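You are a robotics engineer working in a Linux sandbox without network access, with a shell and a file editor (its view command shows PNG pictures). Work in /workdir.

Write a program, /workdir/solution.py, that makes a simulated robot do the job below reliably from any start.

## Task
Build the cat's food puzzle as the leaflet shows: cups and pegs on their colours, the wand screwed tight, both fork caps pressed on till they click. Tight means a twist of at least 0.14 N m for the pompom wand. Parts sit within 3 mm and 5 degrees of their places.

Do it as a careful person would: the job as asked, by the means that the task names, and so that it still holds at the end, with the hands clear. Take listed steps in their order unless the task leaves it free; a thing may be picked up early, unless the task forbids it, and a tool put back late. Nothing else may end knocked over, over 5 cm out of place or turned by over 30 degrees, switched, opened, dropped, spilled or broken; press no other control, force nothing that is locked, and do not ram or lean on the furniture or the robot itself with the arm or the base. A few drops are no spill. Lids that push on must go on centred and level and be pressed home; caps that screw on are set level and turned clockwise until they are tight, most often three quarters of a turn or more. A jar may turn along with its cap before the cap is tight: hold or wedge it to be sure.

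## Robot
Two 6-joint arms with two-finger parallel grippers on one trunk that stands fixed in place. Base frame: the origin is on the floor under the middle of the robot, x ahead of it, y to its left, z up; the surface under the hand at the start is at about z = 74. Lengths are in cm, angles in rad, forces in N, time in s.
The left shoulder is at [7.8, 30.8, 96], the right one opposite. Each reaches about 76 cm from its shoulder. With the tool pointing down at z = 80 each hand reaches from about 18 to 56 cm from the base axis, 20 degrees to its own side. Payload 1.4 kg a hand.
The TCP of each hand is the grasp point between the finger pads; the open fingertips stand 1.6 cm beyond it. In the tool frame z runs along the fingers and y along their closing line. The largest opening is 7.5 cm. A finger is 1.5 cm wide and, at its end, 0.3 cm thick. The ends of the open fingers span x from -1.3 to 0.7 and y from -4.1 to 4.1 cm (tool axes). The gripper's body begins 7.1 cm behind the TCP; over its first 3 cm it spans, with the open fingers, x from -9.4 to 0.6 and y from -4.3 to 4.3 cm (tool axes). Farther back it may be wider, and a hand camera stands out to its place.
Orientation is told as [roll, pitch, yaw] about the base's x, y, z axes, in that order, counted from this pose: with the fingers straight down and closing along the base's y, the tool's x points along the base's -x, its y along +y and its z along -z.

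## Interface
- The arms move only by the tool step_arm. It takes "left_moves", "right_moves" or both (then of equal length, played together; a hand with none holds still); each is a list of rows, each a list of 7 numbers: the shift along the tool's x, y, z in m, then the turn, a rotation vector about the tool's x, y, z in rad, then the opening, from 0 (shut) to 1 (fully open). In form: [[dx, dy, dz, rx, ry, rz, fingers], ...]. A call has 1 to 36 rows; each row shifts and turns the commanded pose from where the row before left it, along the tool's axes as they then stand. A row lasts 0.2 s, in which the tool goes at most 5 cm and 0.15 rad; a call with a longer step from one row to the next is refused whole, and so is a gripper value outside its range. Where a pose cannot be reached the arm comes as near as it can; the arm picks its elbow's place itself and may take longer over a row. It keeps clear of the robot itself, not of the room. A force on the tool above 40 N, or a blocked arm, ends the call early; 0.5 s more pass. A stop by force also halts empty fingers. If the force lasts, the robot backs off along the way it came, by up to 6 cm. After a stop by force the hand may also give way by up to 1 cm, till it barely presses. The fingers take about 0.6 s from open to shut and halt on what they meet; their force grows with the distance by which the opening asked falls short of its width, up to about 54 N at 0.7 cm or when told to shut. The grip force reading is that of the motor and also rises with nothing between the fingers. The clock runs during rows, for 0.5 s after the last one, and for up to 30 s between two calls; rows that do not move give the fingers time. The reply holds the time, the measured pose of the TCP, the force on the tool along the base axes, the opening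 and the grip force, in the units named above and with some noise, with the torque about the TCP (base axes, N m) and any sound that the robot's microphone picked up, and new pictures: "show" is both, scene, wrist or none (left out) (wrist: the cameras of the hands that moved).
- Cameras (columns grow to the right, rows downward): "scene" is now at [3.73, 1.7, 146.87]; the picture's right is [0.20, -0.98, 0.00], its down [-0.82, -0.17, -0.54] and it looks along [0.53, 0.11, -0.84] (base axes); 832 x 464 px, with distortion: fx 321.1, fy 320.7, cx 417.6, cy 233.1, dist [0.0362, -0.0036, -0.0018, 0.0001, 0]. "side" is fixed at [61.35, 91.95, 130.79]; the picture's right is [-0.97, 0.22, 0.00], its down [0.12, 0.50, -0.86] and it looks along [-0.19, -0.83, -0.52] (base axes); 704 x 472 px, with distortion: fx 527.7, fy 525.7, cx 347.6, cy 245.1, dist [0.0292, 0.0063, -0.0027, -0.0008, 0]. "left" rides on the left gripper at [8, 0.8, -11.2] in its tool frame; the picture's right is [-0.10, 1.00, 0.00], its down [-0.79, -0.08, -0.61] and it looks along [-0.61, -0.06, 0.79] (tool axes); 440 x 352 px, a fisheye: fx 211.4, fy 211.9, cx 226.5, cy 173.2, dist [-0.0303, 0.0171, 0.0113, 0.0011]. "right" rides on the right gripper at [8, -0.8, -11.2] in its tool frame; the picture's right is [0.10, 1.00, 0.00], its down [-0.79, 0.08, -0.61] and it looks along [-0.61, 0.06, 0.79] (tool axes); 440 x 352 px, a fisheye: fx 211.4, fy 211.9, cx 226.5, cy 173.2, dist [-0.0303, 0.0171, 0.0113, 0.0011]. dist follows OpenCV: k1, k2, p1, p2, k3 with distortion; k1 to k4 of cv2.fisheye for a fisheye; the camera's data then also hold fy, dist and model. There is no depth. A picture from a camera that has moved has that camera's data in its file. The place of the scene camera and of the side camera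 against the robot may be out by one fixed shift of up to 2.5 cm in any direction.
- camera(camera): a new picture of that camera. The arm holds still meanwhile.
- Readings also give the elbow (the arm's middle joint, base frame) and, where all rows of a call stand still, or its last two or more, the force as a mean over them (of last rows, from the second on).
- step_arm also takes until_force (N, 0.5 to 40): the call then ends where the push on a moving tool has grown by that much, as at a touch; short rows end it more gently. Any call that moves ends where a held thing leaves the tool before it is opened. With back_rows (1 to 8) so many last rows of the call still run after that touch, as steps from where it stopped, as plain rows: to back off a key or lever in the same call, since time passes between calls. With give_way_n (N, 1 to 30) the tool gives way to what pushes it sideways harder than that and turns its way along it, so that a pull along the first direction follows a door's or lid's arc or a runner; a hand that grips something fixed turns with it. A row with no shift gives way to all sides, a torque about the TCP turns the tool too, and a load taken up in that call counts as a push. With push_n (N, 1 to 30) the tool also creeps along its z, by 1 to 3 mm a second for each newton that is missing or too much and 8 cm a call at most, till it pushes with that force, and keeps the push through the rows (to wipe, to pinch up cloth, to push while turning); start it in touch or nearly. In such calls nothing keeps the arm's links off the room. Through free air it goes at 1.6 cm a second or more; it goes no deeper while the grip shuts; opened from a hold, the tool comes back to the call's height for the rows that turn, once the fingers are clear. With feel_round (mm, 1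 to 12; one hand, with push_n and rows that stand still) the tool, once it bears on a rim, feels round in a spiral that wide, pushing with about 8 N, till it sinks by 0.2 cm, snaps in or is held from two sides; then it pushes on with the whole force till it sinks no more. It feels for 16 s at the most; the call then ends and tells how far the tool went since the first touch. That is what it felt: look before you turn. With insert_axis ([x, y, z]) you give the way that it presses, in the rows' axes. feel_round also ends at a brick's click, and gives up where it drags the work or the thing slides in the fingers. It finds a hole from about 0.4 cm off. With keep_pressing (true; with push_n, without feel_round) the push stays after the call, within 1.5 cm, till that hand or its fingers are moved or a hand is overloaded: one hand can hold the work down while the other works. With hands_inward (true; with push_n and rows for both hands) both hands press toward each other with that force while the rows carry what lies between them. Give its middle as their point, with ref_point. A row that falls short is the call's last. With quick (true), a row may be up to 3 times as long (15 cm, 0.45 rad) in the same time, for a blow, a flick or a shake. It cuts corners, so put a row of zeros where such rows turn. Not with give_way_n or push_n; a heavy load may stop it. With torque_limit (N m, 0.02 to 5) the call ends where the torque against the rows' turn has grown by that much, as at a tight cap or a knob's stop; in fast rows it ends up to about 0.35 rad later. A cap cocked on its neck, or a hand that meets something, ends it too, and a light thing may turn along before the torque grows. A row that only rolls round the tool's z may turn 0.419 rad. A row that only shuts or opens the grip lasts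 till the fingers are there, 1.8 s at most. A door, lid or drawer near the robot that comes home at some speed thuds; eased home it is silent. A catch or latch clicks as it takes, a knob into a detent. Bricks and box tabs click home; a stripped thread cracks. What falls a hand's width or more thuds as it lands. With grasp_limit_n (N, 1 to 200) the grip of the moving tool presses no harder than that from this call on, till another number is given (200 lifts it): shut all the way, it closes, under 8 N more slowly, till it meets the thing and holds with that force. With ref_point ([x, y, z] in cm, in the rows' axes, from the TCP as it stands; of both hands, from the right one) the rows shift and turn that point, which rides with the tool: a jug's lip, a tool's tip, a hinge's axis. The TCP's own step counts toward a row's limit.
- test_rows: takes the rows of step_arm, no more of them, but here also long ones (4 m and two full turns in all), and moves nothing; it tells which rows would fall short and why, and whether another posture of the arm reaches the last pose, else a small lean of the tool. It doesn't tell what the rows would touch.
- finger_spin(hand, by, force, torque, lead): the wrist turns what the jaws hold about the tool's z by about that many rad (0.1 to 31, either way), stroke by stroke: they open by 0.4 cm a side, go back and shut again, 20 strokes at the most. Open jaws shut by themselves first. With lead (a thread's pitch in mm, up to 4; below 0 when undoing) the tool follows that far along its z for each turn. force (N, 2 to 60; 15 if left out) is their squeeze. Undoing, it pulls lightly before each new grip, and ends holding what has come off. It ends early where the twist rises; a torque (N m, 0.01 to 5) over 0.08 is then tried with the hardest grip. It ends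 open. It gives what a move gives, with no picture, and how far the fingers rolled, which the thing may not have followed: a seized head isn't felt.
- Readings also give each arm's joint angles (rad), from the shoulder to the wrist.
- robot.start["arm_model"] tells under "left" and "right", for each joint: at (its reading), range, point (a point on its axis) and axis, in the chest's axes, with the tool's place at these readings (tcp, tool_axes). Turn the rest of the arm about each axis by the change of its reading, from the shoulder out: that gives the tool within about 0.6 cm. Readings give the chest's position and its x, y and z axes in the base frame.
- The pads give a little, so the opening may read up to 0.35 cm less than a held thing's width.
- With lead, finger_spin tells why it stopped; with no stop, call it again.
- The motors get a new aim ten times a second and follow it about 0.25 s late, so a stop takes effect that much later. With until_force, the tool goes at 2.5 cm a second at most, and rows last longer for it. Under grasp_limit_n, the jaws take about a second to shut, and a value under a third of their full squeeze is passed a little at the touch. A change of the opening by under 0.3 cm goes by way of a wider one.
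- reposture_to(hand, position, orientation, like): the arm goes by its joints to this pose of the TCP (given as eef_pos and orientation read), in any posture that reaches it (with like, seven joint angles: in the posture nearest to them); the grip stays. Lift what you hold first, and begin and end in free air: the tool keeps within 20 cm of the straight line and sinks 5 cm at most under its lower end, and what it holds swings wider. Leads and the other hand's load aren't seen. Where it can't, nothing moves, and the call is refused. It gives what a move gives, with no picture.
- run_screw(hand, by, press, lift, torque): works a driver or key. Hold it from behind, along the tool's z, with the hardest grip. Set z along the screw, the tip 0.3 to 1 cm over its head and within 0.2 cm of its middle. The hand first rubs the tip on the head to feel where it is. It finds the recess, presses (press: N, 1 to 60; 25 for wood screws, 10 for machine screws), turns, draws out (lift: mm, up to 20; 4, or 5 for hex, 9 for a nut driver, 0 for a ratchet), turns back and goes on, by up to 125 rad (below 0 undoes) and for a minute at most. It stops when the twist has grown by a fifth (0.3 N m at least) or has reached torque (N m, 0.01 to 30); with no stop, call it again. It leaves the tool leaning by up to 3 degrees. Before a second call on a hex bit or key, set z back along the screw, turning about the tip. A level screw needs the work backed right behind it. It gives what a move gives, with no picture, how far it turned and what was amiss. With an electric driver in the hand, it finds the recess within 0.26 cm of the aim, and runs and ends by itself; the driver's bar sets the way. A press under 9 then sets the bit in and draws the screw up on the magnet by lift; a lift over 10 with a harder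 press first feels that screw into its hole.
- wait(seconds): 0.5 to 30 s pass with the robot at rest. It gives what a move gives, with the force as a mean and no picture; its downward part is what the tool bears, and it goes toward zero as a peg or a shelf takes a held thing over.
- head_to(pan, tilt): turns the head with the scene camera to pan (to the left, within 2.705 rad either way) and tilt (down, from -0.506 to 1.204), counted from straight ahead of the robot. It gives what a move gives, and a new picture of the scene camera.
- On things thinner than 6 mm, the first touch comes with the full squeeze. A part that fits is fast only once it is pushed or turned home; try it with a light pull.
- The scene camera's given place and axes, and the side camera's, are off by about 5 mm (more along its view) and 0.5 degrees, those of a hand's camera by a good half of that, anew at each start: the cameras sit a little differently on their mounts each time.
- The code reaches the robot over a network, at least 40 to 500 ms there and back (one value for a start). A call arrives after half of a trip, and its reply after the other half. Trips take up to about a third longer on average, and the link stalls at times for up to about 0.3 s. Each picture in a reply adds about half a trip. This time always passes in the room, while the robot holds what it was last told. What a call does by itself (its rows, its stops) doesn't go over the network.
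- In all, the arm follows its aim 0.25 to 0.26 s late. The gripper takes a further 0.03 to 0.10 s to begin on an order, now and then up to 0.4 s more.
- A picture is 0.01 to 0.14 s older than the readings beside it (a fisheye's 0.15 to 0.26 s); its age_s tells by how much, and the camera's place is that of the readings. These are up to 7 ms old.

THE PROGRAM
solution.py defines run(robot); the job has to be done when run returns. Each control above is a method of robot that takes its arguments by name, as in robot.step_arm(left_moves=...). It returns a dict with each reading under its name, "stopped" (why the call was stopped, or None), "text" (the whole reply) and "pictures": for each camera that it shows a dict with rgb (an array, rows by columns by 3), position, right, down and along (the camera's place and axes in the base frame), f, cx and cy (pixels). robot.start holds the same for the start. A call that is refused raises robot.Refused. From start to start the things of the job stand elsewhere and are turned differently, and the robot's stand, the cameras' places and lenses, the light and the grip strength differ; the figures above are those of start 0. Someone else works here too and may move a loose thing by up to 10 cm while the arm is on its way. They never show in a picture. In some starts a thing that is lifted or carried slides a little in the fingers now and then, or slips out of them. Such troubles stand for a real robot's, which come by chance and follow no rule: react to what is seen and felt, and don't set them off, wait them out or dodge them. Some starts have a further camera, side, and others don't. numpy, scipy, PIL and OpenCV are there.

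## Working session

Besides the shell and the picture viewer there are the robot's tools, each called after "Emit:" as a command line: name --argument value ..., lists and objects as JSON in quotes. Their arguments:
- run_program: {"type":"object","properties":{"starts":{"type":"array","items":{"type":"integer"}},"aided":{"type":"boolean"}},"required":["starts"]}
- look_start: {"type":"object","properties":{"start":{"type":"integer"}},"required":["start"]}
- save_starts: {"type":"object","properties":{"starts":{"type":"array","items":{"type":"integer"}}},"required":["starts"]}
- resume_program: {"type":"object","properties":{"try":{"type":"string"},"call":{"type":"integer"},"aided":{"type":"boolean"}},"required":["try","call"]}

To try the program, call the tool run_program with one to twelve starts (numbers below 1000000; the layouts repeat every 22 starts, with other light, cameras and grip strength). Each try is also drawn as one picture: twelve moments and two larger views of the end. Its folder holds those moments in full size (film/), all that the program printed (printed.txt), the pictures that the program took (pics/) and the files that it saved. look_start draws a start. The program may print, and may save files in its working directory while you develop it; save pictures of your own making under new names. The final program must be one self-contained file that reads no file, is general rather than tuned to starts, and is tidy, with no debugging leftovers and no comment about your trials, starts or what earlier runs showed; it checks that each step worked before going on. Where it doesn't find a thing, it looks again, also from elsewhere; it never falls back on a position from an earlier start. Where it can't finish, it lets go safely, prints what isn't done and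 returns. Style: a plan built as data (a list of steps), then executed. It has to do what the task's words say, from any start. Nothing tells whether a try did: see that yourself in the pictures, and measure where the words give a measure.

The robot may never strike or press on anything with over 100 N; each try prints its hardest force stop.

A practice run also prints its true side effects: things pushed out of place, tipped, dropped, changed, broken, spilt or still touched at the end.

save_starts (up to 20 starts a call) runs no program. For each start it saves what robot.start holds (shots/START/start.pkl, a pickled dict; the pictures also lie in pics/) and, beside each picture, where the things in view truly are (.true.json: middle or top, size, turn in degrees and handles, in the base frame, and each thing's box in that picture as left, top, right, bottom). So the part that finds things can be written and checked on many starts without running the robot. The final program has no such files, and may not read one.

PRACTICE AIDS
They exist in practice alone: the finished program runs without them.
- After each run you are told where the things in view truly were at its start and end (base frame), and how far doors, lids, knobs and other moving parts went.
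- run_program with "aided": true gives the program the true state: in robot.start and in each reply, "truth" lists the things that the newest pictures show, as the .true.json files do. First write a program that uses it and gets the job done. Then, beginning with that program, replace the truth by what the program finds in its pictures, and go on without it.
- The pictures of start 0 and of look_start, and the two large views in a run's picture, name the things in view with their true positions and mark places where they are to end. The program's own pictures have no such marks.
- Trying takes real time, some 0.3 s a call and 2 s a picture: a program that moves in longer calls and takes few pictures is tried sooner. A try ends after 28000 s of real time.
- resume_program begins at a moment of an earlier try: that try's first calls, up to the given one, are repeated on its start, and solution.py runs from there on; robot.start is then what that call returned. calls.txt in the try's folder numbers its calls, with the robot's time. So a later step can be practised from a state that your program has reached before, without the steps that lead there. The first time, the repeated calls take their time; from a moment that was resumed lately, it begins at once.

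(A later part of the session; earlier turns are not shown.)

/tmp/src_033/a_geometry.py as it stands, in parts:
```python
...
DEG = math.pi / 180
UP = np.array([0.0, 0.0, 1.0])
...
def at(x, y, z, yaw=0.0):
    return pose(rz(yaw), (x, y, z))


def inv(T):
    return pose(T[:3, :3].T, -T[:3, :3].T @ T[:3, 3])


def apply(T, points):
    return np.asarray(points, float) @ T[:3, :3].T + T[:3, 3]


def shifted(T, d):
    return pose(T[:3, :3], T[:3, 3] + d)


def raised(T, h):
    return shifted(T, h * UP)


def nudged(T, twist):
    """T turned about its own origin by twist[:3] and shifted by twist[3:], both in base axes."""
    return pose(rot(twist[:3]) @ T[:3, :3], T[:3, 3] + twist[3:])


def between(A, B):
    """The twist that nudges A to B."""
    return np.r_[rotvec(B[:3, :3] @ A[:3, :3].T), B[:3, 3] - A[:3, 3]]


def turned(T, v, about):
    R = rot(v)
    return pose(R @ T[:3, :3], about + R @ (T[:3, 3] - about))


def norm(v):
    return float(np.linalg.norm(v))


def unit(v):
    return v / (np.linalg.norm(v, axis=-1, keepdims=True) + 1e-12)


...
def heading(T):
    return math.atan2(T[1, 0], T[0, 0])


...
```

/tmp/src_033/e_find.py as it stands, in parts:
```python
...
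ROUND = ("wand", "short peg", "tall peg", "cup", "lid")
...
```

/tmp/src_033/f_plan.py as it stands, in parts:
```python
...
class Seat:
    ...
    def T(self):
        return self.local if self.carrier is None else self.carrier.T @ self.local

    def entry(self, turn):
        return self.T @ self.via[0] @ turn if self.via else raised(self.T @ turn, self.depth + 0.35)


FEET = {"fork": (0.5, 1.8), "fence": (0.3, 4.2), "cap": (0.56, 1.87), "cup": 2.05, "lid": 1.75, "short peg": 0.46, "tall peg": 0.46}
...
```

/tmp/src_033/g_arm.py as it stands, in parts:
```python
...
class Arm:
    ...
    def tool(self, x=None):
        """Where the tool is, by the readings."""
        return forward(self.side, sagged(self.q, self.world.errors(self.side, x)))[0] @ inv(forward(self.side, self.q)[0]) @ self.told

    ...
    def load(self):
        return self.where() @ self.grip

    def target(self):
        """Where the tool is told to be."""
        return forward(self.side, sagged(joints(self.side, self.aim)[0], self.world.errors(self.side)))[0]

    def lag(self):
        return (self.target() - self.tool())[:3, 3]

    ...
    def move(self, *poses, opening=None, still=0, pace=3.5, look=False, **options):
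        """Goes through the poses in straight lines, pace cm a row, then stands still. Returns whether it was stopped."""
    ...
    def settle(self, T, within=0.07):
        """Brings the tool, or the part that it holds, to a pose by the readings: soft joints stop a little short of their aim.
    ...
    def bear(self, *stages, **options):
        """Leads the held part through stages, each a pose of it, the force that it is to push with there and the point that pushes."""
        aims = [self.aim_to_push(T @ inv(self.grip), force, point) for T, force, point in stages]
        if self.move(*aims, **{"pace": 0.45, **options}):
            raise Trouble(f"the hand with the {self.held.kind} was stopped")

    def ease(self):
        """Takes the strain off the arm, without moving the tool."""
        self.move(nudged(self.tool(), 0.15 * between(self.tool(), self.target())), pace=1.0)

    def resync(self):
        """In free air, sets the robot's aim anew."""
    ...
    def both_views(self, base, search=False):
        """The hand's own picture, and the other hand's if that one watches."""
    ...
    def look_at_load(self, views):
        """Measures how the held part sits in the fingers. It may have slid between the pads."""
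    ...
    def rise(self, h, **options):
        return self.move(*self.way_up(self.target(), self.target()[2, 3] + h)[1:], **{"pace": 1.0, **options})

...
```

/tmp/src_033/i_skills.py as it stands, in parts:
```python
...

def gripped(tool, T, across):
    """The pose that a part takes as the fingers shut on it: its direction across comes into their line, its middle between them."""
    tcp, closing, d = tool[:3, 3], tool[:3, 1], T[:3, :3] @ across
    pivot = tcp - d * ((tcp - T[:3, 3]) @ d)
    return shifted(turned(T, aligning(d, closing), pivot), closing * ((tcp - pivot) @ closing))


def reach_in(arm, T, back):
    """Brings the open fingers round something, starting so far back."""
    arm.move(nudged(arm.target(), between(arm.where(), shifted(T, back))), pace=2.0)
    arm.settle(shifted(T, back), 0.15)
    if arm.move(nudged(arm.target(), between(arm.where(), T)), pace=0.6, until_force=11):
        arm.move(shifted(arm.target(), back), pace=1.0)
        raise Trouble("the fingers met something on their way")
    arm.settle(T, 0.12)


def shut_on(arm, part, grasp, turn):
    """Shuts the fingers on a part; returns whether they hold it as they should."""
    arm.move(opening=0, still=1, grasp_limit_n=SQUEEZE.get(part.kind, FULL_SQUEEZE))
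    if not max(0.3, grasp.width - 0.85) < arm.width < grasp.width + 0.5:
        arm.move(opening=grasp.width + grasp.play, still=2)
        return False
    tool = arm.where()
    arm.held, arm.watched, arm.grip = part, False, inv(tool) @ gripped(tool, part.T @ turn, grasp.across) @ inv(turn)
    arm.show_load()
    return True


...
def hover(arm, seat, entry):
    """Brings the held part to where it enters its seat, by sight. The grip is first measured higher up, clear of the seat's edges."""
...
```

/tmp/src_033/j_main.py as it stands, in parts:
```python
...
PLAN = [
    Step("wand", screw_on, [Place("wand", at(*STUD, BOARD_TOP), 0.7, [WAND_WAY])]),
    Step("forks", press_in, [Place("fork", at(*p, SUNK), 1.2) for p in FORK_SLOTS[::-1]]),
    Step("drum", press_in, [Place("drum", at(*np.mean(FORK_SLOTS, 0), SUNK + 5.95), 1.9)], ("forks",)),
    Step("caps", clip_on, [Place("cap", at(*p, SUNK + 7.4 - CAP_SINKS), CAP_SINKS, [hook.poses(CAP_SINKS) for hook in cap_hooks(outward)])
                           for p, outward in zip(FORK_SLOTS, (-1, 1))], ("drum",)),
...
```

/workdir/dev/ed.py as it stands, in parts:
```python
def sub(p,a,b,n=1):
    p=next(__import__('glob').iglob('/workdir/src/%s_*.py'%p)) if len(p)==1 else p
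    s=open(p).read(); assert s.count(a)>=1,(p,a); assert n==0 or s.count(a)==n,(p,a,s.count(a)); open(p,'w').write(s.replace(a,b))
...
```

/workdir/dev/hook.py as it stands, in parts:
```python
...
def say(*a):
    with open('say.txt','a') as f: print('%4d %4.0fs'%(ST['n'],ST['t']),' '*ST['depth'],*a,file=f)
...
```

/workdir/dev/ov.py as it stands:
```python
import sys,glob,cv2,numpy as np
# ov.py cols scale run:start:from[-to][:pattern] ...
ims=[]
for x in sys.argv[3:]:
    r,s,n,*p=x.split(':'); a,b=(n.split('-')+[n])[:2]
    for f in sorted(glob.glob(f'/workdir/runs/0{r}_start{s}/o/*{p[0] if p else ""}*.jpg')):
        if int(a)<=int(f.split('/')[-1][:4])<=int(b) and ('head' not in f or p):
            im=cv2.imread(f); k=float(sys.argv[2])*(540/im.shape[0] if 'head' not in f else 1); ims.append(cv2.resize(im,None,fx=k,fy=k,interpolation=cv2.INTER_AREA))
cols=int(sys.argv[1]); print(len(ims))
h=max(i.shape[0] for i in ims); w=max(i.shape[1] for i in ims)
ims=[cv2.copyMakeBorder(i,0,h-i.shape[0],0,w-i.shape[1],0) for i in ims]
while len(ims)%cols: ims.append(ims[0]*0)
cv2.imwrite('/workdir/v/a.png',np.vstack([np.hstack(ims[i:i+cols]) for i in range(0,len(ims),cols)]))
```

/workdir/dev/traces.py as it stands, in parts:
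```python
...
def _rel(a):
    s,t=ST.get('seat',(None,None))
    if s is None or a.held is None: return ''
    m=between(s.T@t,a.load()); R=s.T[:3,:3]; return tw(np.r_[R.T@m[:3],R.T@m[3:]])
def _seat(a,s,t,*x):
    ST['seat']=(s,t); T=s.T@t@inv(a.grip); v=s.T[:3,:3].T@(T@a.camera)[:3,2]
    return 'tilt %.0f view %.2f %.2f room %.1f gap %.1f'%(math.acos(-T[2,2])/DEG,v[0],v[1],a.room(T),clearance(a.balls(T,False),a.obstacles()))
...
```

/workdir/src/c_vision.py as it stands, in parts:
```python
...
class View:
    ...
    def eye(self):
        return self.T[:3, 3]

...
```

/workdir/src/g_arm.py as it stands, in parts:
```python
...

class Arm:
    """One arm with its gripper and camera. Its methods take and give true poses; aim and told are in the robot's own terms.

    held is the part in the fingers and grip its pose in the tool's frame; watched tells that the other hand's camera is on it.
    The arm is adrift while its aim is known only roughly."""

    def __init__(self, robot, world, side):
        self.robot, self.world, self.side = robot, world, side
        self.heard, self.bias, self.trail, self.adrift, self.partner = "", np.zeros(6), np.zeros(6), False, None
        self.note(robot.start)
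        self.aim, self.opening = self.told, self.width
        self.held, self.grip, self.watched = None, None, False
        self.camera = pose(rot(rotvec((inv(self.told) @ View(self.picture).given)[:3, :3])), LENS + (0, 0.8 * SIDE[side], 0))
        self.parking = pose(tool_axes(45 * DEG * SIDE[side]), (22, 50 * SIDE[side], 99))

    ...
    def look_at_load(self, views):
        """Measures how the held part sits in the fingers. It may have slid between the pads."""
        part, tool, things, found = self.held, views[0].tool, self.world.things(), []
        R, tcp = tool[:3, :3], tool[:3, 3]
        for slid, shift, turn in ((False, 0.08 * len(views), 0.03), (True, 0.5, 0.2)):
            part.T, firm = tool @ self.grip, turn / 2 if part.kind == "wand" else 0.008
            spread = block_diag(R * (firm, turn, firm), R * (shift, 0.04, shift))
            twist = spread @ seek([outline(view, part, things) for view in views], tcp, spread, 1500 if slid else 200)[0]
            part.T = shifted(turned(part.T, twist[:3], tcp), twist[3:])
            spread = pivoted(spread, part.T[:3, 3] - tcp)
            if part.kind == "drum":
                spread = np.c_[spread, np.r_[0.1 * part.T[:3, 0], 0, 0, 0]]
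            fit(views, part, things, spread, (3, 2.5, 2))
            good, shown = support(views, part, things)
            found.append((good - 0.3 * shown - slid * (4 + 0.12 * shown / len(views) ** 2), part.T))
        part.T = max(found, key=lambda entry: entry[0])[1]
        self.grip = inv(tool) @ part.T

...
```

```bash
cd /workdir && python3 - <<'E'
import sys; sys.path.insert(0,'dev')
from ed import *
# move gripped() to the arm file
s=open('src/i_skills.py').read(); i=s.index('def gripped('); j=s.index('def reach_in(')
g=s[i:j]; open('src/i_skills.py','w').write(s[:i]+s[j:])
sub('g','class Arm:',g+'class Arm:')
sub('g','''    held is the part in the fingers and grip its pose in the tool's frame; watched tells that the other hand's camera is on it.
    The arm is adrift while its aim is known only roughly."""''','''    held is the part in the fingers, grip its pose in the tool's frame and across its direction from pad to pad; watched tells
    that the other hand's camera is on it. The arm is adrift while its aim is known only roughly."""''')
sub('g','self.held, self.grip, self.watched = None, None, False','self.held, self.grip, self.across, self.watched = None, None, None, False')
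sub('g','''        R, tcp = tool[:3, :3], tool[:3, 3]
        for slid, shift, turn in ((False, 0.08 * len(views), 0.03), (True, 0.5, 0.2)):
            part.T, firm = tool @ self.grip, turn / 2 if part.kind == "wand" else 0.008
''','''        R, tcp, rolls = tool[:3, :3], tool[:3, 3], part.kind == "wand"
        expected = tool @ self.grip if rolls else gripped(tool, tool @ self.grip, self.across)
        for slid, shift, turn in ((False, 0.08 * len(views), 0.03), (True, 0.5, 0.2)):
            part.T, firm = expected, turn / 2 if rolls else 0.006
''')
sub('i','''    arm.held, arm.watched, arm.grip = part, False, inv(tool) @ gripped(tool, part.T @ turn, grasp.across) @ inv(turn)
''','''    arm.held, arm.watched, arm.across = part, False, turn[:3, :3] @ grasp.across
    arm.grip = inv(tool) @ gripped(tool, part.T, arm.across)
''')
E
cat > /tmp/x.py <<'E'
def bring_board_near(c): pass
def sweep(arm,seat,turn,off,lean,amp=0.5,down=2.5):
    kind=arm.held.kind; half=np.r_[np.broadcast_to(FEET[kind],2),1]
    view=(turn@inv(arm.grip)@arm.camera)[:2,2]
    ahead=np.r_[unit(view),0] if kind in ROUND else np.eye(3)[abs(view).argmax()]*np.sign(view[abs(view).argmax()])
    aside=np.cross(UP,ahead); edge=half*ahead; tilt=aside*lean*min(0.1/norm(edge),10*DEG)
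    S=seat.T@off
    def P(along,high,l=1,side=0,yaw=0): return S@shifted(turned(turned(np.eye(4),l*tilt,edge),yaw*UP,edge),along*ahead+side*aside+high*UP)@turn
    def now(): 
        e=apply(inv(S)@arm.load()@inv(turn),edge)-edge; return e@ahead,e[2]
    def st(T,draw,dn): return T,S[:3,:3]@(draw*ahead-dn*UP),T[:3,3]
    arm.settle(P(-0.15,seat.depth+0.3),0.1)
    arm.bear(st(P(-0.15,seat.depth),0,0),st(P(-0.15,seat.depth-0.05),0,down))
    log=['%.1f/%.1f'%tuple(10*np.array(now()))]
    for k in range(6):
        a,h=now()
        if h<seat.depth-0.45-0.2*lean: break
        l=1 if k<2 else 0.5 if k==2 else 0
        ph=np.arange(1,13)/6*2*np.pi; A=amp*(0.7+0.15*min(k,3))
        draw=lean*(1.0 if h<seat.depth-0.1 else 0.3)
        al=[-0.15+0.12*(k+i/12) if not lean else min(0.1,-0.15+0.2*(k+i/12)) for i in range(12)]
        arm.bear(*[st(P(al[i],min(h,seat.depth)-0.05,l,A*np.sin(p),0.8*DEG*np.sin(p/2)),draw,down) for i,p in enumerate(ph)],pace=3.0)
        log.append('%.1f/%.1f(%.0f)'%(*10*np.array(now()),arm.force[2]))
    return ' '.join(log)
def plain(arm,seat,turn,off):
    home=seat.T@off@turn; arm.settle(raised(home,seat.depth+0.35),0.06); free=arm.lag()[2]
    for _ in range(7):
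        miss=between(arm.load(),home)
        if -miss[5]<seat.depth-0.4 or arm.lag()[2]<free-0.4: break
        arm.move(nudged(arm.target()@arm.grip,np.r_[0.5*miss[:3],0.5*miss[3:5],-0.25])@inv(arm.grip),pace=0.251)
    return ''
def feel(arm,seat,turn,off):
    arm.settle(raised(seat.T@off@turn,seat.depth+0.2),0.1)
    arm.move(still=3,push_n=8,feel_round=4,insert_axis=(-UP@arm.target()[:3,:3]).tolist()); arm.aim,arm.adrift=arm.told,True
    return ''
def bench(arm,seat,turn,proud=0):
    ST['seat']=(seat,turn); say(_seat(arm,seat,turn)); hover(arm,seat,lambda:seat.entry(turn)); rng=np.random.default_rng(0)
    offs=[at(*rng.normal(0,0.09,2),0,rng.normal(0,0.4*DEG)) for _ in range(NT)]
    for name,f in METHODS:
        for off in offs:
            n0=ST['n']; t0=ST['t']; r=f(arm,seat,turn,off); h=(arm.load()-seat.T)[2,3]
            say('BENCH',name,'IN ' if h<seat.depth-0.35 else 'out',(off[:2,3]*10).round(1),'%.1f'%(heading(off)/DEG),_rel(arm),'F%.0f'%arm.force[2],ST['n']-n0,'%.0fs'%(ST['t']-t0),r)
            arm.ease(); arm.rise(max(0.6,(seat.entry(turn)-arm.load())[2,3]+0.2),pace=0.6)
            if arm.adrift: arm.rise(2); arm.resync(); arm.move(seat.entry(turn)@inv(arm.grip))
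            if name=='feel' or off is offs[-1] or off is offs[NT//2]: arm.look_at_load(arm.both_views(seat.carrier))
    raise TimeoutError
NT=6
METHODS=[('plain',plain),('flat',lambda *a:sweep(*a,0)),('tilt',lambda *a:sweep(*a,1)),('feel',feel)]
for s in PLAN:
    if s.name in ('fences','forks'): s.fasten=bench
ONLY=['fences']
E
ls runs/031_start54/st | head -2; ./mk.sh -s runs/031_start54/st/0017.pkl "$(cat /tmp/x.py)"
```

```text
0017.pkl
0061.pkl
```

Emit:
resume_program --try "runs/031_start54" --call 17

```text
start 54: the program ran to its end; ended at 602 s after 238 calls; force stops 0; side effects: cb fence2 is still touched; picture: runs/036_start54/film.png
truly, at the start (base frame, cm): puzzle board middle [54.2, 10.9, 75.6], turned -84.0 degrees; treat cup middle [35.1, 23.7, 75.5], turned -86.0 degrees; cup lid middle [26.7, 20.4, 75.5], turned -108.0 degrees; treat cup middle [40.6, 59.7, 75.5], turned -85.0 degrees; cup lid middle [49.4, 60.2, 75.5], turned 51.0 degrees; treat cup middle [37.0, 52.1, 75.5], turned -25.0 degrees; cup lid middle [41.5, 38.5, 75.5], turned -57.0 degrees; wavy fence middle [47.9, -15.4, 76.6], turned -82.0 degrees; wavy fence middle [48.4, -19.4, 76.6], turned -82.0 degrees; wavy fence middle [49.0, -23.4, 76.6], turned -82.0 degrees; tall peg middle [61.1, -15.9, 77.9], turned -82.0 degrees; tall peg middle [56.3, -14.3, 77.9], turned -82.0 degrees; tall peg middle [57.6, -23.4, 77.9], turned -82.0 degrees; short peg middle [36.5, 9.9, 76.2], turned -106.0 degrees; short peg middle [29.5, -4.1, 76.2], turned -162.0 degrees; drum fork middle [49.7, -28.3, 78.1], turned -82.0 degrees
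truly, at the end (base frame, cm): puzzle board middle [54.2, 10.9, 75.6], turned -84.0 degrees; treat cup middle [35.1, 23.7, 75.5], turned -86.0 degrees; cup lid middle [26.7, 20.4, 75.5], turned -108.0 degrees; treat cup middle [40.6, 59.7, 75.5], turned -85.0 degrees; cup lid middle [49.4, 60.2, 75.5], turned 51.0 degrees; treat cup middle [37.0, 52.1, 75.5], turned -25.0 degrees; cup lid middle [41.5, 38.5, 75.5], turned -57.0 degrees; wavy fence middle [47.9, -15.4, 76.6], turned -82.0 degrees; wavy fence middle [48.4, -19.4, 76.6], turned -82.0 degrees; wavy fence middle [50.0, 3.7, 79.1], turned -84.0 degrees; tall peg middle [61.1, -15.9, 77.9], turned -82.0 degrees; tall peg middle [56.3, -14.3, 77.9], turned -82.0 degrees; tall peg middle [57.6, -23.4, 77.9], turned -82.0 degrees; short peg middle [36.5, 9.9, 76.2], turned -106.0 degrees; short peg middle [29.5, -4.1, 76.2], turned -162.0 degrees; drum fork middle [49.7, -28.3, 78.1], turned -82.0 degrees
  skill(arm, seat, turn)
    ~~~~~^^^^^^^^^^^^^^^^^
  File "solution.py", line 2759, in bench
    raise TimeoutError
TimeoutError
```

```bash
cd /workdir; grep -E "BENCH|tilt|look_at_load|Error|!!" runs/036_start54/say.txt | sed -E 's/^ *[0-9]+ +[0-9]+s +//; s/BENCH //' | cut -c1-190
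```

```text
tilt 30 view -0.06 0.92 room 5.4 gap 0.5
= look_at_load 34/46 60/64 moved [-0.2 -0.1 0.1]d [-0.2 -0.3 -0.8]mm
= look_at_load 32/46 71/78 moved [-0.0 0.0 0.0]d [0.3 0.1 0.1]mm
plain IN  [ 0.1 -0.1] 0.3 [0.0 -0.1 0.3]d [-0.3 0.9 7.0]mm F-1 4 5s 
plain IN  [ 0.1 -0.5] 0.1 [0.3 0.1 0.3]d [-0.4 0.3 8.0]mm F0 5 6s 
plain IN  [1.2 0.9] -0.3 [0.1 0.0 -0.3]d [0.7 1.1 7.2]mm F1 8 9s 
plain IN  [-1.1 -0.6] 0.0 [-0.1 -0.2 -0.1]d [-1.2 -0.6 7.1]mm F-0 6 7s 
= look_at_load 33/47 51/78 moved [-0.2 1.4 -0.1]d [-0.5 -0.3 -0.8]mm
plain out [-2.1 -0.2] -0.5 [-0.1 0.1 -0.1]d [-1.8 0.1 10.1]mm F10 10 13s 
plain out [-0.7 -0.5] -0.1 [0.2 0.2 -0.0]d [-1.1 1.0 10.8]mm F9 8 9s 
= look_at_load 32/49 62/79 moved [-0.0 -0.1 0.0]d [-0.1 -0.0 -1.5]mm
flat IN  [ 0.1 -0.1] 0.3 [-0.9 -0.1 0.2]d [-0.5 -1.0 5.8]mm F-1 6 15s -5.2/9.7 -3.6/8.4(7) -1.3/8.0(1) -0.9/5.2(-1)
flat IN  [ 0.1 -0.5] 0.1 [-0.2 0.3 0.1]d [-0.2 -1.2 4.9]mm F0 5 10s -3.4/9.2 -1.0/8.8(6) -0.7/4.8(0)
flat IN  [1.2 0.9] -0.3 [-1.2 0.1 -0.3]d [-0.8 -0.7 2.1]mm F-0 6 14s -1.5/9.9 -0.8/8.8(6) 0.1/8.4(5) -1.6/1.2(-0)
flat IN  [-1.1 -0.6] 0.0 [-0.8 -0.1 0.2]d [-0.8 -0.6 5.2]mm F0 7 17s -4.3/10.1 -2.6/9.6(1) -2.5/9.0(1) 0.1/7.5(-2) -0.1/4.6(0)
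= look_at_load 31/46 67/74 moved [0.2 -0.6 -0.1]d [-0.1 -0.2 2.1]mm
flat out [-2.1 -0.2] -0.5 [0.3 0.9 -0.8]d [-4.6 6.1 11.0]mm F2 8 24s -3.4/10.9 -2.2/11.1(3) 0.7/10.8(3) 1.5/10.6(2) 2.9/11.0(2) 4.5/11.0(2) 6.3/11.2(2)
flat IN  [-0.7 -0.5] -0.1 [-0.2 -0.1 -0.4]d [0.4 -0.9 2.5]mm F-1 6 12s -2.0/10.3 -0.4/7.7(-0) -0.4/2.3(-1)
= look_at_load 33/46 70/78 moved [0.0 0.2 0.1]d [0.0 0.2 -0.1]mm
tilt IN  [ 0.1 -0.1] 0.3 [-1.6 0.2 0.2]d [1.4 -0.1 6.0]mm F-1 4 10s -5.4/10.1 0.4/7.6(-0) 0.0/4.8(-1)
tilt IN  [ 0.1 -0.5] 0.1 [-1.4 -0.1 -0.1]d [1.0 0.1 6.2]mm F-0 8 14s -3.7/9.2 1.5/7.3(0) 0.6/5.2(-0)
tilt IN  [1.2 0.9] -0.3 [-1.6 0.4 -0.5]d [1.4 1.0 5.5]mm F-0 4 9s -2.5/9.8 0.1/7.2(-0) 0.1/4.3(-0)
tilt IN  [-1.1 -0.6] 0.0 [-0.3 -0.3 0.1]d [0.3 -0.2 4.9]mm F1 7 19s -4.3/10.0 0.6/9.8(0) 0.6/9.1(0) 1.0/8.2(0) 0.5/7.3(-0) 0.3/4.7(1)
= look_at_load 35/47 68/74 moved [-0.0 -0.3 0.2]d [0.2 0.2 0.3]mm
tilt out [-2.1 -0.2] -0.5 [0.4 0.8 -0.8]d [-4.1 3.1 12.2]mm F5 8 24s -1.8/11.6 2.0/11.5(2) 1.9/11.7(1) 2.0/11.4(3) 1.3/11.5(4) 1.5/11.7(5) 3.3/12.5(5)
tilt IN  [-0.7 -0.5] -0.1 [-0.5 -0.0 -0.2]d [-0.4 0.5 5.0]mm F-1 8 23s -3.5/10.7 1.3/10.1(-0) 1.1/8.4(-1) 0.7/7.4(-0) 0.5/6.4(-1) 0.1/5.7(-0) 1.0/4.6(-1)
= look_at_load 33/47 66/75 moved [0.1 -0.3 -0.1]d [0.1 -0.1 0.2]mm
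feel IN  [ 0.1 -0.1] 0.3 [4.1 -1.7 0.3]d [-3.2 4.2 7.2]mm F8 2 20s 
= look_at_load 33/44 71/78 moved [0.1 0.2 0.1]d [0.1 0.3 0.3]mm
feel IN  [ 0.1 -0.5] 0.1 [0.9 -0.6 -0.6]d [-2.2 -1.2 -2.2]mm F8 1 20s 
= look_at_load 33/45 74/80 moved [-0.1 0.4 -0.0]d [-0.4 -0.3 -0.4]mm
feel IN  [1.2 0.9] -0.3 [0.1 -0.3 -0.2]d [0.6 -0.4 -0.5]mm F4 2 5s 
= look_at_load 31/46 74/81 moved [-0.2 -0.1 -0.1]d [0.1 -0.0 0.1]mm
feel IN  [-1.1 -0.6] 0.0 [0.9 -1.0 -0.7]d [-2.2 -1.3 -2.6]mm F8 2 21s 
= look_at_load 32/47 76/85 moved [0.1 0.0 0.1]d [-0.1 0.0 -0.3]mm
feel out [-2.1 -0.2] -0.5 [2.4 0.6 -1.0]d [-5.6 -0.2 11.8]mm F8 2 20s 
= look_at_load 29/42 70/77 moved [0.5 0.5 -0.3]d [-0.0 0.7 0.6]mm
feel IN  [-0.7 -0.5] -0.1 [0.7 -1.2 -0.7]d [-2.8 -0.9 -2.9]mm F8 2 21s 
= look_at_load 31/44 74/84 moved [0.1 0.2 0.0]d [-0.3 -0.1 -0.3]mm
    raise TimeoutError
TimeoutError
```

```bash
cd /workdir; W=120 ./lf 031_start48 425 490 "look l|look r|print trouble|ask_to" | sed -E 's/ Tq \[[^]]*\]//; s/ lag \[[^]]*\]//' | head -40;  W=120 ./lf 031_start52 323 375 "look l|look r|print trouble|ask_to" | sed -E 's/ Tq \[[^]]*\]//; s/ lag \[[^]]*\]//' | head -36
```

```text
 425 = still_there True 0.88 off [-1.4 -2.4 -0.2]d [-1.3 0.3 -0.3]mm
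 425 carry_out ======== pegs
 425 = next_carry green short peg at (72.5 -41.0 74.0 y-7 l0) right g8 t50 w1.6 -> board(7.0 3.6 1.2 y0 l0) 
 425 pick short peg
 426 = spot 0.83 moved [0.0 0.0 0.0]d [3.3 -1.9 -5.1]mm
 428 = reach_in miss [-0.1 0.3 0.2]d [0.7 -0.7 -1.2]mm
 430 mv F [0.6 0.4 -0.1] w 1.45 53.2 
 431 picked F [-0.3 0.3 0.0] w 1.45 53.5 
 431 press_in tilt 50 view -0.40 0.92 room 6.1 gap 0.5
 431 sink_straight 
 437 = look_at_load 26/30 13/13 moved [0.2 0.3 0.1]d [-0.5 1.3 1.5]mm
 441 = look_at_load 18/33 7/10 moved [0.0 -0.0 0.0]d [0.3 -1.2 -0.9]mm
 444 = hover miss [0.2 -0.1 0.1]d [-0.4 0.1 0.8]mm
 445 dn [0.3 -0.1 0.2]d [-0.2 0.3 15.8]mm F [-0.3 1.2 -0.2] w 1.44 52.9 
 446 dn [0.0 -0.2 -0.2]d [0.1 0.3 12.7]mm F [0.0 -0.8 0.1] w 1.44 52.9 
 447 dn [0.0 -0.2 -0.2]d [0.1 0.6 11.1]mm F [0.3 -0.2 0.7] w 1.44 52.8 
 448 dn [-0.1 0.0 -0.3]d [-0.7 -0.6 7.7]mm F [-2.0 -1.2 0.7] w 1.44 52.8 
 448 = sink_straight True [-0.1 0.0 -0.3]d [-0.7 -0.6 7.7]mm
 449 bear [-0.8 -0.5 -0.1]d [-0.1 -2.7 -1.0]mm F [0.8 1.1 1.2] w 1.44 52.6 
 450 bear [0.0 0.2 0.0]d [-0.9 -2.5 -3.4]mm F [-0.2 0.2 8.0] w 1.44 52.6 
 451 bear [0.5 0.4 0.1]d [-1.8 -1.2 -3.5]mm F [0.7 -1.7 10.7] w 1.44 53.
 453 = look_at_load 6/8 8/11 moved [8.8 1.5 0.1]d [-1.1 8.1 -0.2]mm
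 453 = off_seat [9.4 3.4 0.1]d [-2.7 6.6 -1.6]mm
 455 sink_straight 
 459 = look_at_load 23/29 13/15 moved [-9.7 -1.7 -0.1]d [0.8 -6.9 2.5]mm
 459 press_in tilt 51 view -0.39 0.92 room 6.3 gap 0.4
 459 sink_straight 
 463 = look_at_load 26/27 17/18 moved [0.4 -0.1 -0.1]d [-0.1 0.5 -0.2]mm
 466 = look_at_load 19/31 11/13 moved [-1.2 -0.6 0.7]d [0.4 -1.1 -1.0]mm
 469 = hover miss [-0.0 -0.0 -0.1]d [-0.1 -0.3 -0.4]mm
 470 dn [0.0 -0.1 -0.2]d [0.4 0.5 14.5]mm F [-0.1 -0.5 -0.6] w 1.44 52.8 
 471 dn [-0.0 -0.2 0.0]d [0.4 0.3 12.8]mm F [-2.0 0.1 0.1] w 1.44 52.9 
 472 dn [0.1 -0.1 0.1]d [0.8 0.1 10.8]mm F [1.8 1.0 -0.4] w 1.44 52.8 
 473 dn [0.1 -0.1 -0.1]d [0.5 -0.6 7.7]mm F [-0.8 -0.7 0.0] w 1.44 53.5 
 473 = sink_straight True [0.1 -0.1 -0.1]d [0.5 -0.6 7.7]mm
 474 bear [-0.7 -0.3 -0.2]d [0.9 -2.4 -0.5]mm F [1.0 2.1 0.0] w 1.44 53.1 
 475 bear [-0.0 -0.0 -0.1]d [0.3 -2.0 -3.2]mm F [0.0 -1.3 10.4] w 1.44 53
 476 bear [0.6 0.2 0.1]d [-1.0 -0.7 -4.0]mm F [-3.0 -3.0 10.8] w 1.44 52
 478 = look_at_load 5/6 9/12 moved [11.1 2.2 0.0]d [-1.7 8.9 0.2]mm
 478 = off_seat [11.6 4.3 -0.1]d [-2.5 7.7 -1.2]mm
 323 = still_there True 0.64 off [0.6 -0.7 -0.2]d [-0.6 0.6 -0.5]mm
 323 carry_out ======== pegs
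 323 = next_carry green short peg at (37.2 -20.5 74.0 y1 l0) right g2 t0 w1.6 -> board(7.0 3.6 1.2 y0 l0) 
 323 pick short peg
 325 = spot 0.81 moved [0.0 0.0 0.0]d [0.5 -0.6 -0.7]mm
 328 = reach_in miss [0.3 0.0 -0.0]d [-0.2 -0.7 -0.5]mm
 330 mv F [0.0 -0.3 1.4] w 1.46 52.2 
 331 picked F [0.4 0.5 -0.9] w 1.46 52.0 
 331 press_in tilt 0 view 0.26 -0.55 room 10.4 gap 0.6
 331 sink_straight 
 333 = look_at_load 11/14 moved [2.1 0.4 0.1]d [0.0 1.1 -0.5]mm
 335 = look_at_load 8/18 moved [1.4 0.2 0.3]d [0.4 0.0 -1.3]mm
 339 = hover miss [-0.0 0.2 -0.3]d [-0.3 -0.4 0.3]mm
 340 dn [-0.0 0.1 -0.1]d [0.7 -0.1 12.1]mm F [0.8 0.0 -0.4] w 1.46 51.7 
 341 dn [-0.1 0.1 -0.1]d [0.6 -0.1 11.0]mm F [0.6 -0.3 0.5] w 1.46 52.3 
 342 dn [0.1 0.1 -0.0]d [-0.5 0.4 7.9]mm F [-1.0 -1.2 1.0] w 1.46 51.9 
 342 = sink_straight True [0.1 0.1 -0.0]d [-0.5 0.4 7.9]mm
 343 bear [-0.2 0.1 0.3]d [1.1 -1.0 1.6]mm F [1.0 -0.5 0.1] w 1.46 51.3 
 344 bear [0.2 0.5 0.3]d [1.0 -0.9 -1.9]mm F [0.0 1.0 8.1] w 1.46 52.3 
 345 bear [0.4 0.5 0.4]d [0.8 -0.3 -2.3]mm F [0.6 1.1 11.9] w 1.46 52.1 
 346 = look_at_load 15/21 moved [-17.4 -6.3 0.2]d [4.0 -11.5 5.2]mm
 346 = off_seat [17.8 7.7 0.8]d [-4.4 11.0 4.0]mm
 348 sink_straight 
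 353 = look_at_load 14/16 25/26 moved [15.5 5.8 -0.1]d [-4.0 11.9 0.2]mm
 353 press_in tilt 2 view 0.25 -0.53 room 10.2 gap 0.6
 353 sink_straight 
 358 = look_at_load 8/15 moved [3.0 1.2 -0.1]d [-0.9 1.3 -0.6]mm
 360 = look_at_load 5/19 moved [1.1 0.8 0.3]d [-0.4 0.5 -0.8]mm
 361 = hover miss [0.4 0.2 -0.1]d [-0.0 0.5 -1.1]mm
 362 dn [-0.2 -0.2 -0.0]d [0.0 -0.9 12.2]mm F [-0.9 0.5 0.0] w 1.46 52.2 
 363 dn [-0.1 0.2 0.0]d [-0.2 -1.2 8.6]mm F [0.6 -0.1 -0.9] w 1.46 51.9 
 364 dn [-0.2 0.2 -0.1]d [-0.3 -0.4 7.0]mm F [0.4 -0.5 -0.1] w 1.46 52.6 
 364 = sink_straight True [-0.2 0.2 -0.1]d [-0.3 -0.4 7.0]mm
 365 bear [-0.3 -0.0 0.1]d [1.3 -2.0 -0.6]mm F [1.5 -0.2 -0.2] w 1.46 52.2
 366 bear [0.2 0.2 0.3]d [1.8 -1.7 -2.4]mm F [-1.4 0.4 11.0] w 1.46 52.1 
 367 bear [0.4 0.3 0.3]d [1.4 -0.8 -2.6]mm F [-1.1 -0.7 12.5] w 1.46 51.9 
```

```bash
cd /workdir && python3 dev/ov.py 3 0.5 31:48:428-460 31:52:326-356
```

```text
8
```

View /workdir/v/a.png

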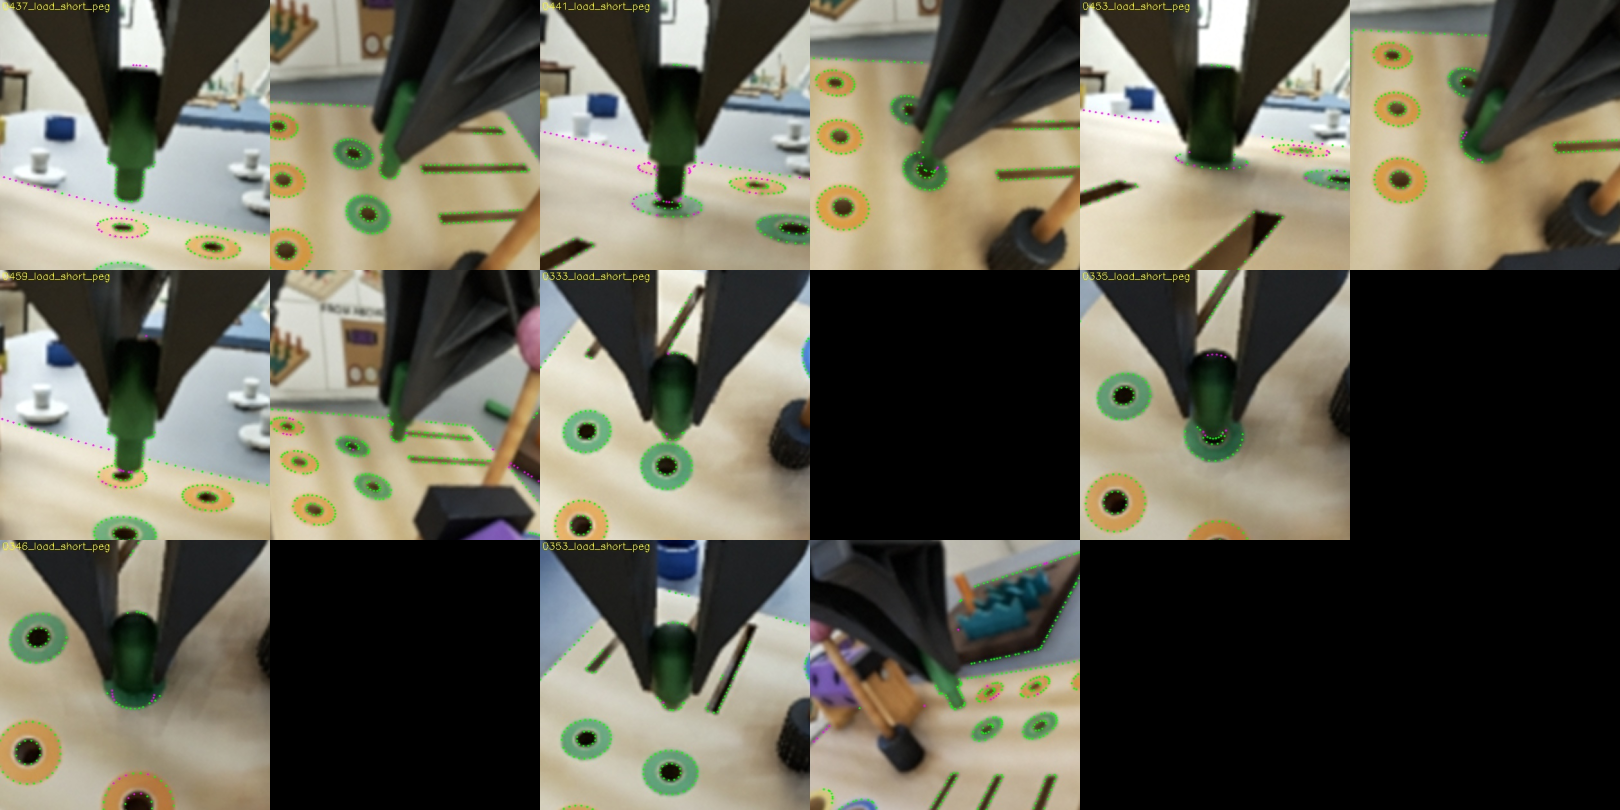

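```bash
cd /workdir && f(){ W=125 ./lf 031_start$1 $2 $3 "look l|look r|print trouble|ask_to" | sed -E 's/ Tq \[[^]]*\]//; s/ lag \[[^]]*\]//; s/ w [0-9.]+ [0-9.]+//' | head -$4; }; f 51 566 612 32; echo; f 53 279 330 34; echo; f 48 407 422 14
```

```text
 566 picked F [-0.2 -0.2 0.5] 
 566 clip_on tilt 20 view 0.84 -0.06 room 5.2 gap 0.2
 566 hook_in pull [1. 1.]
 570 = look_at_load 33/35 22/22 moved [-0.2 -0.1 0.1]d [0.0 -0.2 -0.9]mm
 573 = look_at_load 38/46 23/23 moved [0.2 0.1 0.1]d [0.0 0.3 0.2]mm
 576 = hover miss [-0.0 0.2 -0.2]d [-0.4 -0.2 -0.8]mm
 577 bear [6.6 -10.5 0.2]d [-6.2 -6.1 6.9]mm F [-0.9 0.1 2.4] 
 578 bear [6.9 -11.2 0.1]d [2.4 1.7 9.7]mm F [-1.0 0.5 3.3] 
 579 bear [6.9 -11.4 0.1]d [4.6 3.1 9.9]mm F [-3.0 0.2 2.7] 
 580 bear [6.8 -11.3 0.1]d [6.7 4.4 9.7]mm F [-2.8 1.1 4.6] 
 581 bear [6.7 -11.1 0.2]d [8.7 5.2 10.4]mm F [-2.8 1.9 2.7] 
 582 bear [0.5 -0.2 0.2]d [11.6 8.3 7.2]mm F [-3.9 1.3 2.5] 
 583 bear [0.9 -0.2 -0.2]d [2.0 4.6 5.9]mm F [2.8 -0.5 4.6] 
 584 bear [1.0 -0.3 0.0]d [1.7 2.7 4.6]mm F [1.7 0.3 9.2] 
 585 bear [0.5 -0.3 -0.0]d [0.3 2.1 2.9]mm F [-0.1 0.1 13.4] 
 586 bear [0.3 -0.2 0.1]d [0.8 1.3 1.8]mm F [1.0 0.2 20.6] 
 588 hook_in pull [1. 1.]
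 594 = look_at_load 37/39 25/25 moved [0.2 -0.2 0.0]d [0.0 0.0 -1.3]mm
 597 = look_at_load 42/48 23/23 moved [0.1 0.1 0.0]d [0.1 -0.2 -0.0]mm
 598 = hover miss [-0.2 0.0 -0.1]d [-0.2 0.2 -0.9]mm
 599 bear [6.2 -10.4 0.2]d [-5.4 -5.5 7.6]mm F [-1.7 0.6 -1.0] 
 600 bear [7.9 -11.5 -0.5]d [4.2 5.6 11.0]mm F [-1.3 1.7 0.5] 
 601 bear [8.0 -11.6 -0.4]d [9.0 13.1 11.6]mm F [-1.5 0.6 -0.6] 
 602 bear [7.7 -11.4 -0.2]d [12.7 18.8 11.6]mm F [1.5 0.1 0.7] 
 603 bear [7.3 -10.9 -0.2]d [14.5 22.2 11.0]mm F [-2.3 2.2 0.1] 
 604 bear [0.8 0.0 -0.0]d [15.7 27.6 6.2]mm F [-2.5 2.0 0.6] 
 605 bear [2.2 -1.1 -0.2]d [5.0 11.4 6.6]mm F [4.5 -1.0 4.8] 
 606 bear [1.0 -0.2 -0.3]d [3.9 9.1 5.3]mm F [1.3 0.8 4.2] 
 607 bear [1.0 -0.0 -0.3]d [3.1 8.8 3.6]mm F [0.8 0.4 11.8] 
 608 bear [1.0 -0.3 0.0]d [2.6 7.9 2.6]mm F [3.6 -0.3 16.9] 
 610 hook_in pull [1. 1.]

 279 picked F [1.1 0.3 -0.1] 
 279 clip_on tilt 44 view -0.99 0.06 room 6.0 gap 0.2
 279 hook_in pull [1. 1.]
 282 = look_at_load 38/46 13/18 moved [0.4 12.1 -1.5]d [3.3 -0.5 -3.9]mm
 282 clip_on tilt 56 view -1.00 0.06 room 10.5 gap 0.2
 282 hook_in pull [1. -1.]
 286 = look_at_load 42/45 16/19 moved [-0.3 -1.4 0.2]d [-0.1 0.1 0.2]mm
 290 = look_at_load 42/46 16/17 moved [0.3 0.9 -0.1]d [-0.7 -0.2 0.2]mm
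 292 = hover miss [-0.2 0.1 0.2]d [-0.2 -0.0 -0.3]mm
 293 bear [-7.3 -11.9 -0.3]d [-1.2 2.3 6.4]mm F [0.4 -0.7 -0.4] 
 294 bear [-7.8 -12.0 -0.4]d [2.4 -3.8 5.6]mm F [-0.7 0.8 1.0] 
 295 bear [-6.9 -10.9 -0.5]d [2.1 -3.7 4.7]mm F [1.2 -3.1 4.2] 
 296 bear [0.3 0.5 -0.2]d [1.0 -2.7 1.7]mm F [0.8 -0.8 3.5] 
 297 bear [-0.4 0.4 -0.1]d [-0.9 0.9 1.6]mm F [-1.1 1.3 3.2] 
 298 bear [0.0 0.3 0.0]d [-1.8 0.7 0.0]mm F [1.0 0.8 7.3] 
 299 bear [-0.1 0.4 0.0]d [-1.1 0.6 -2.3]mm F [0.3 0.6 11.1] 
 300 bear [-0.1 0.9 0.1]d [-4.0 0.1 -4.0]mm F [0.0 1.5 13.8] 
 301 bear [0.3 0.3 0.2]d [-5.5 -0.8 2.3]mm F [-0.6 0.7 12.4] 
 302 bear [0.3 0.1 -0.2]d [-1.4 0.5 2.1]mm F [1.5 -0.2 12.9] 
 303 bear [-0.1 0.0 0.5]d [-1.2 -0.6 0.6]mm F [0.5 0.3 14.3] 
 304 bear [-0.2 0.6 0.5]d [-2.3 -0.4 0.1]mm F [0.8 0.9 17.7] 
 306 hook_in pull [1. 1.]
 309 = look_at_load 40/44 12/19 moved [-0.4 0.6 -0.2]d [-3.9 0.2 1.0]mm
 314 = look_at_load 42/45 11/20 moved [-0.0 -0.6 -0.2]d [0.1 -0.1 -0.0]mm
 315 = hover miss [-0.1 -0.5 0.0]d [0.5 -0.3 -0.2]mm
 316 bear [6.1 -12.2 -0.2]d [0.6 -5.6 3.7]mm F [-0.8 0.4 -0.1] 
 317 bear [6.8 -12.7 -1.0]d [9.0 6.7 2.1]mm F [1.7 0.1 0.2] 
 318 bear [6.6 -10.9 -0.5]d [10.4 9.5 -0.2]mm F [2.1 1.5 4.6] 
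 319 bear [6.2 -11.0 -0.3]d [11.0 10.4 -0.9]mm F [-0.3 3.9 3.2] 
 320 bear [5.9 -10.8 -0.1]d [11.1 10.8 -1.0]mm F [-0.5 5.1 2.9] 
 321 bear [-0.8 0.5 0.3]d [11.4 10.9 -2.3]mm F [1.3 2.4 5.0] 
 322 bear [-0.3 0.2 0.5]d [1.4 -0.2 -3.7]mm F [-2.3 0.8 3.7] 
 323 bear [-0.1 0.2 -0.2]d [-0.8 0.1 -5.6]mm F [-1.6 0.4 8.9] 
 324 bear [-0.1 0.6 -0.1]d [-2.2 -0.3 -7.8]mm F [-2.0 1.9 14.6] 

 407 picked F [-0.1 -0.4 -0.3] 
 407 clip_on tilt 30 view 0.92 -0.06 room 15.5 gap 0.2
 407 hook_in pull [-1. -1.]
 410 = look_at_load 42/45 21/23 moved [0.5 -0.1 -0.1]d [2.3 -0.4 -1.9]mm
 413 = look_at_load 42/43 19/20 moved [0.4 1.3 -0.4]d [-0.1 -0.2 -0.0]mm
 414 = hover miss [0.0 0.1 -0.2]d [-0.0 -0.4 -0.4]mm
 415 bear [-6.6 11.7 0.3]d [2.2 5.2 8.8]mm F [-1.6 0.8 0.2] 
 416 bear [-7.1 12.4 -0.1]d [-6.5 -3.1 5.8]mm F [1.8 0.0 0.2] 
 417 bear [-6.8 11.2 -0.1]d [-8.7 -4.4 3.5]mm F [2.8 0.5 1.7] 
 418 bear [-6.7 10.9 -0.2]d [-8.8 -4.9 1.8]mm F [3.8 1.8 4.1] 
 419 bear [-6.5 10.7 -0.2]d [-8.7 -5.1 1.8]mm F [2.9 1.5 4.8] 
 420 ~ step_arm heard: snap
 420 bear [0.7 -0.7 -0.0]d [-6.4 -4.7 -0.5]mm F [2.1 2.3 5.5] 
 421 bear [-0.0 0.5 0.2]d [-2.3 0.4 -1.3]mm F [-2.3 1.2 9.6] 
```

```bash
cd /workdir && python3 dev/ov.py 2 0.62 31:51:570-600:load 31:53:280-318:load
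```

```text
9
```

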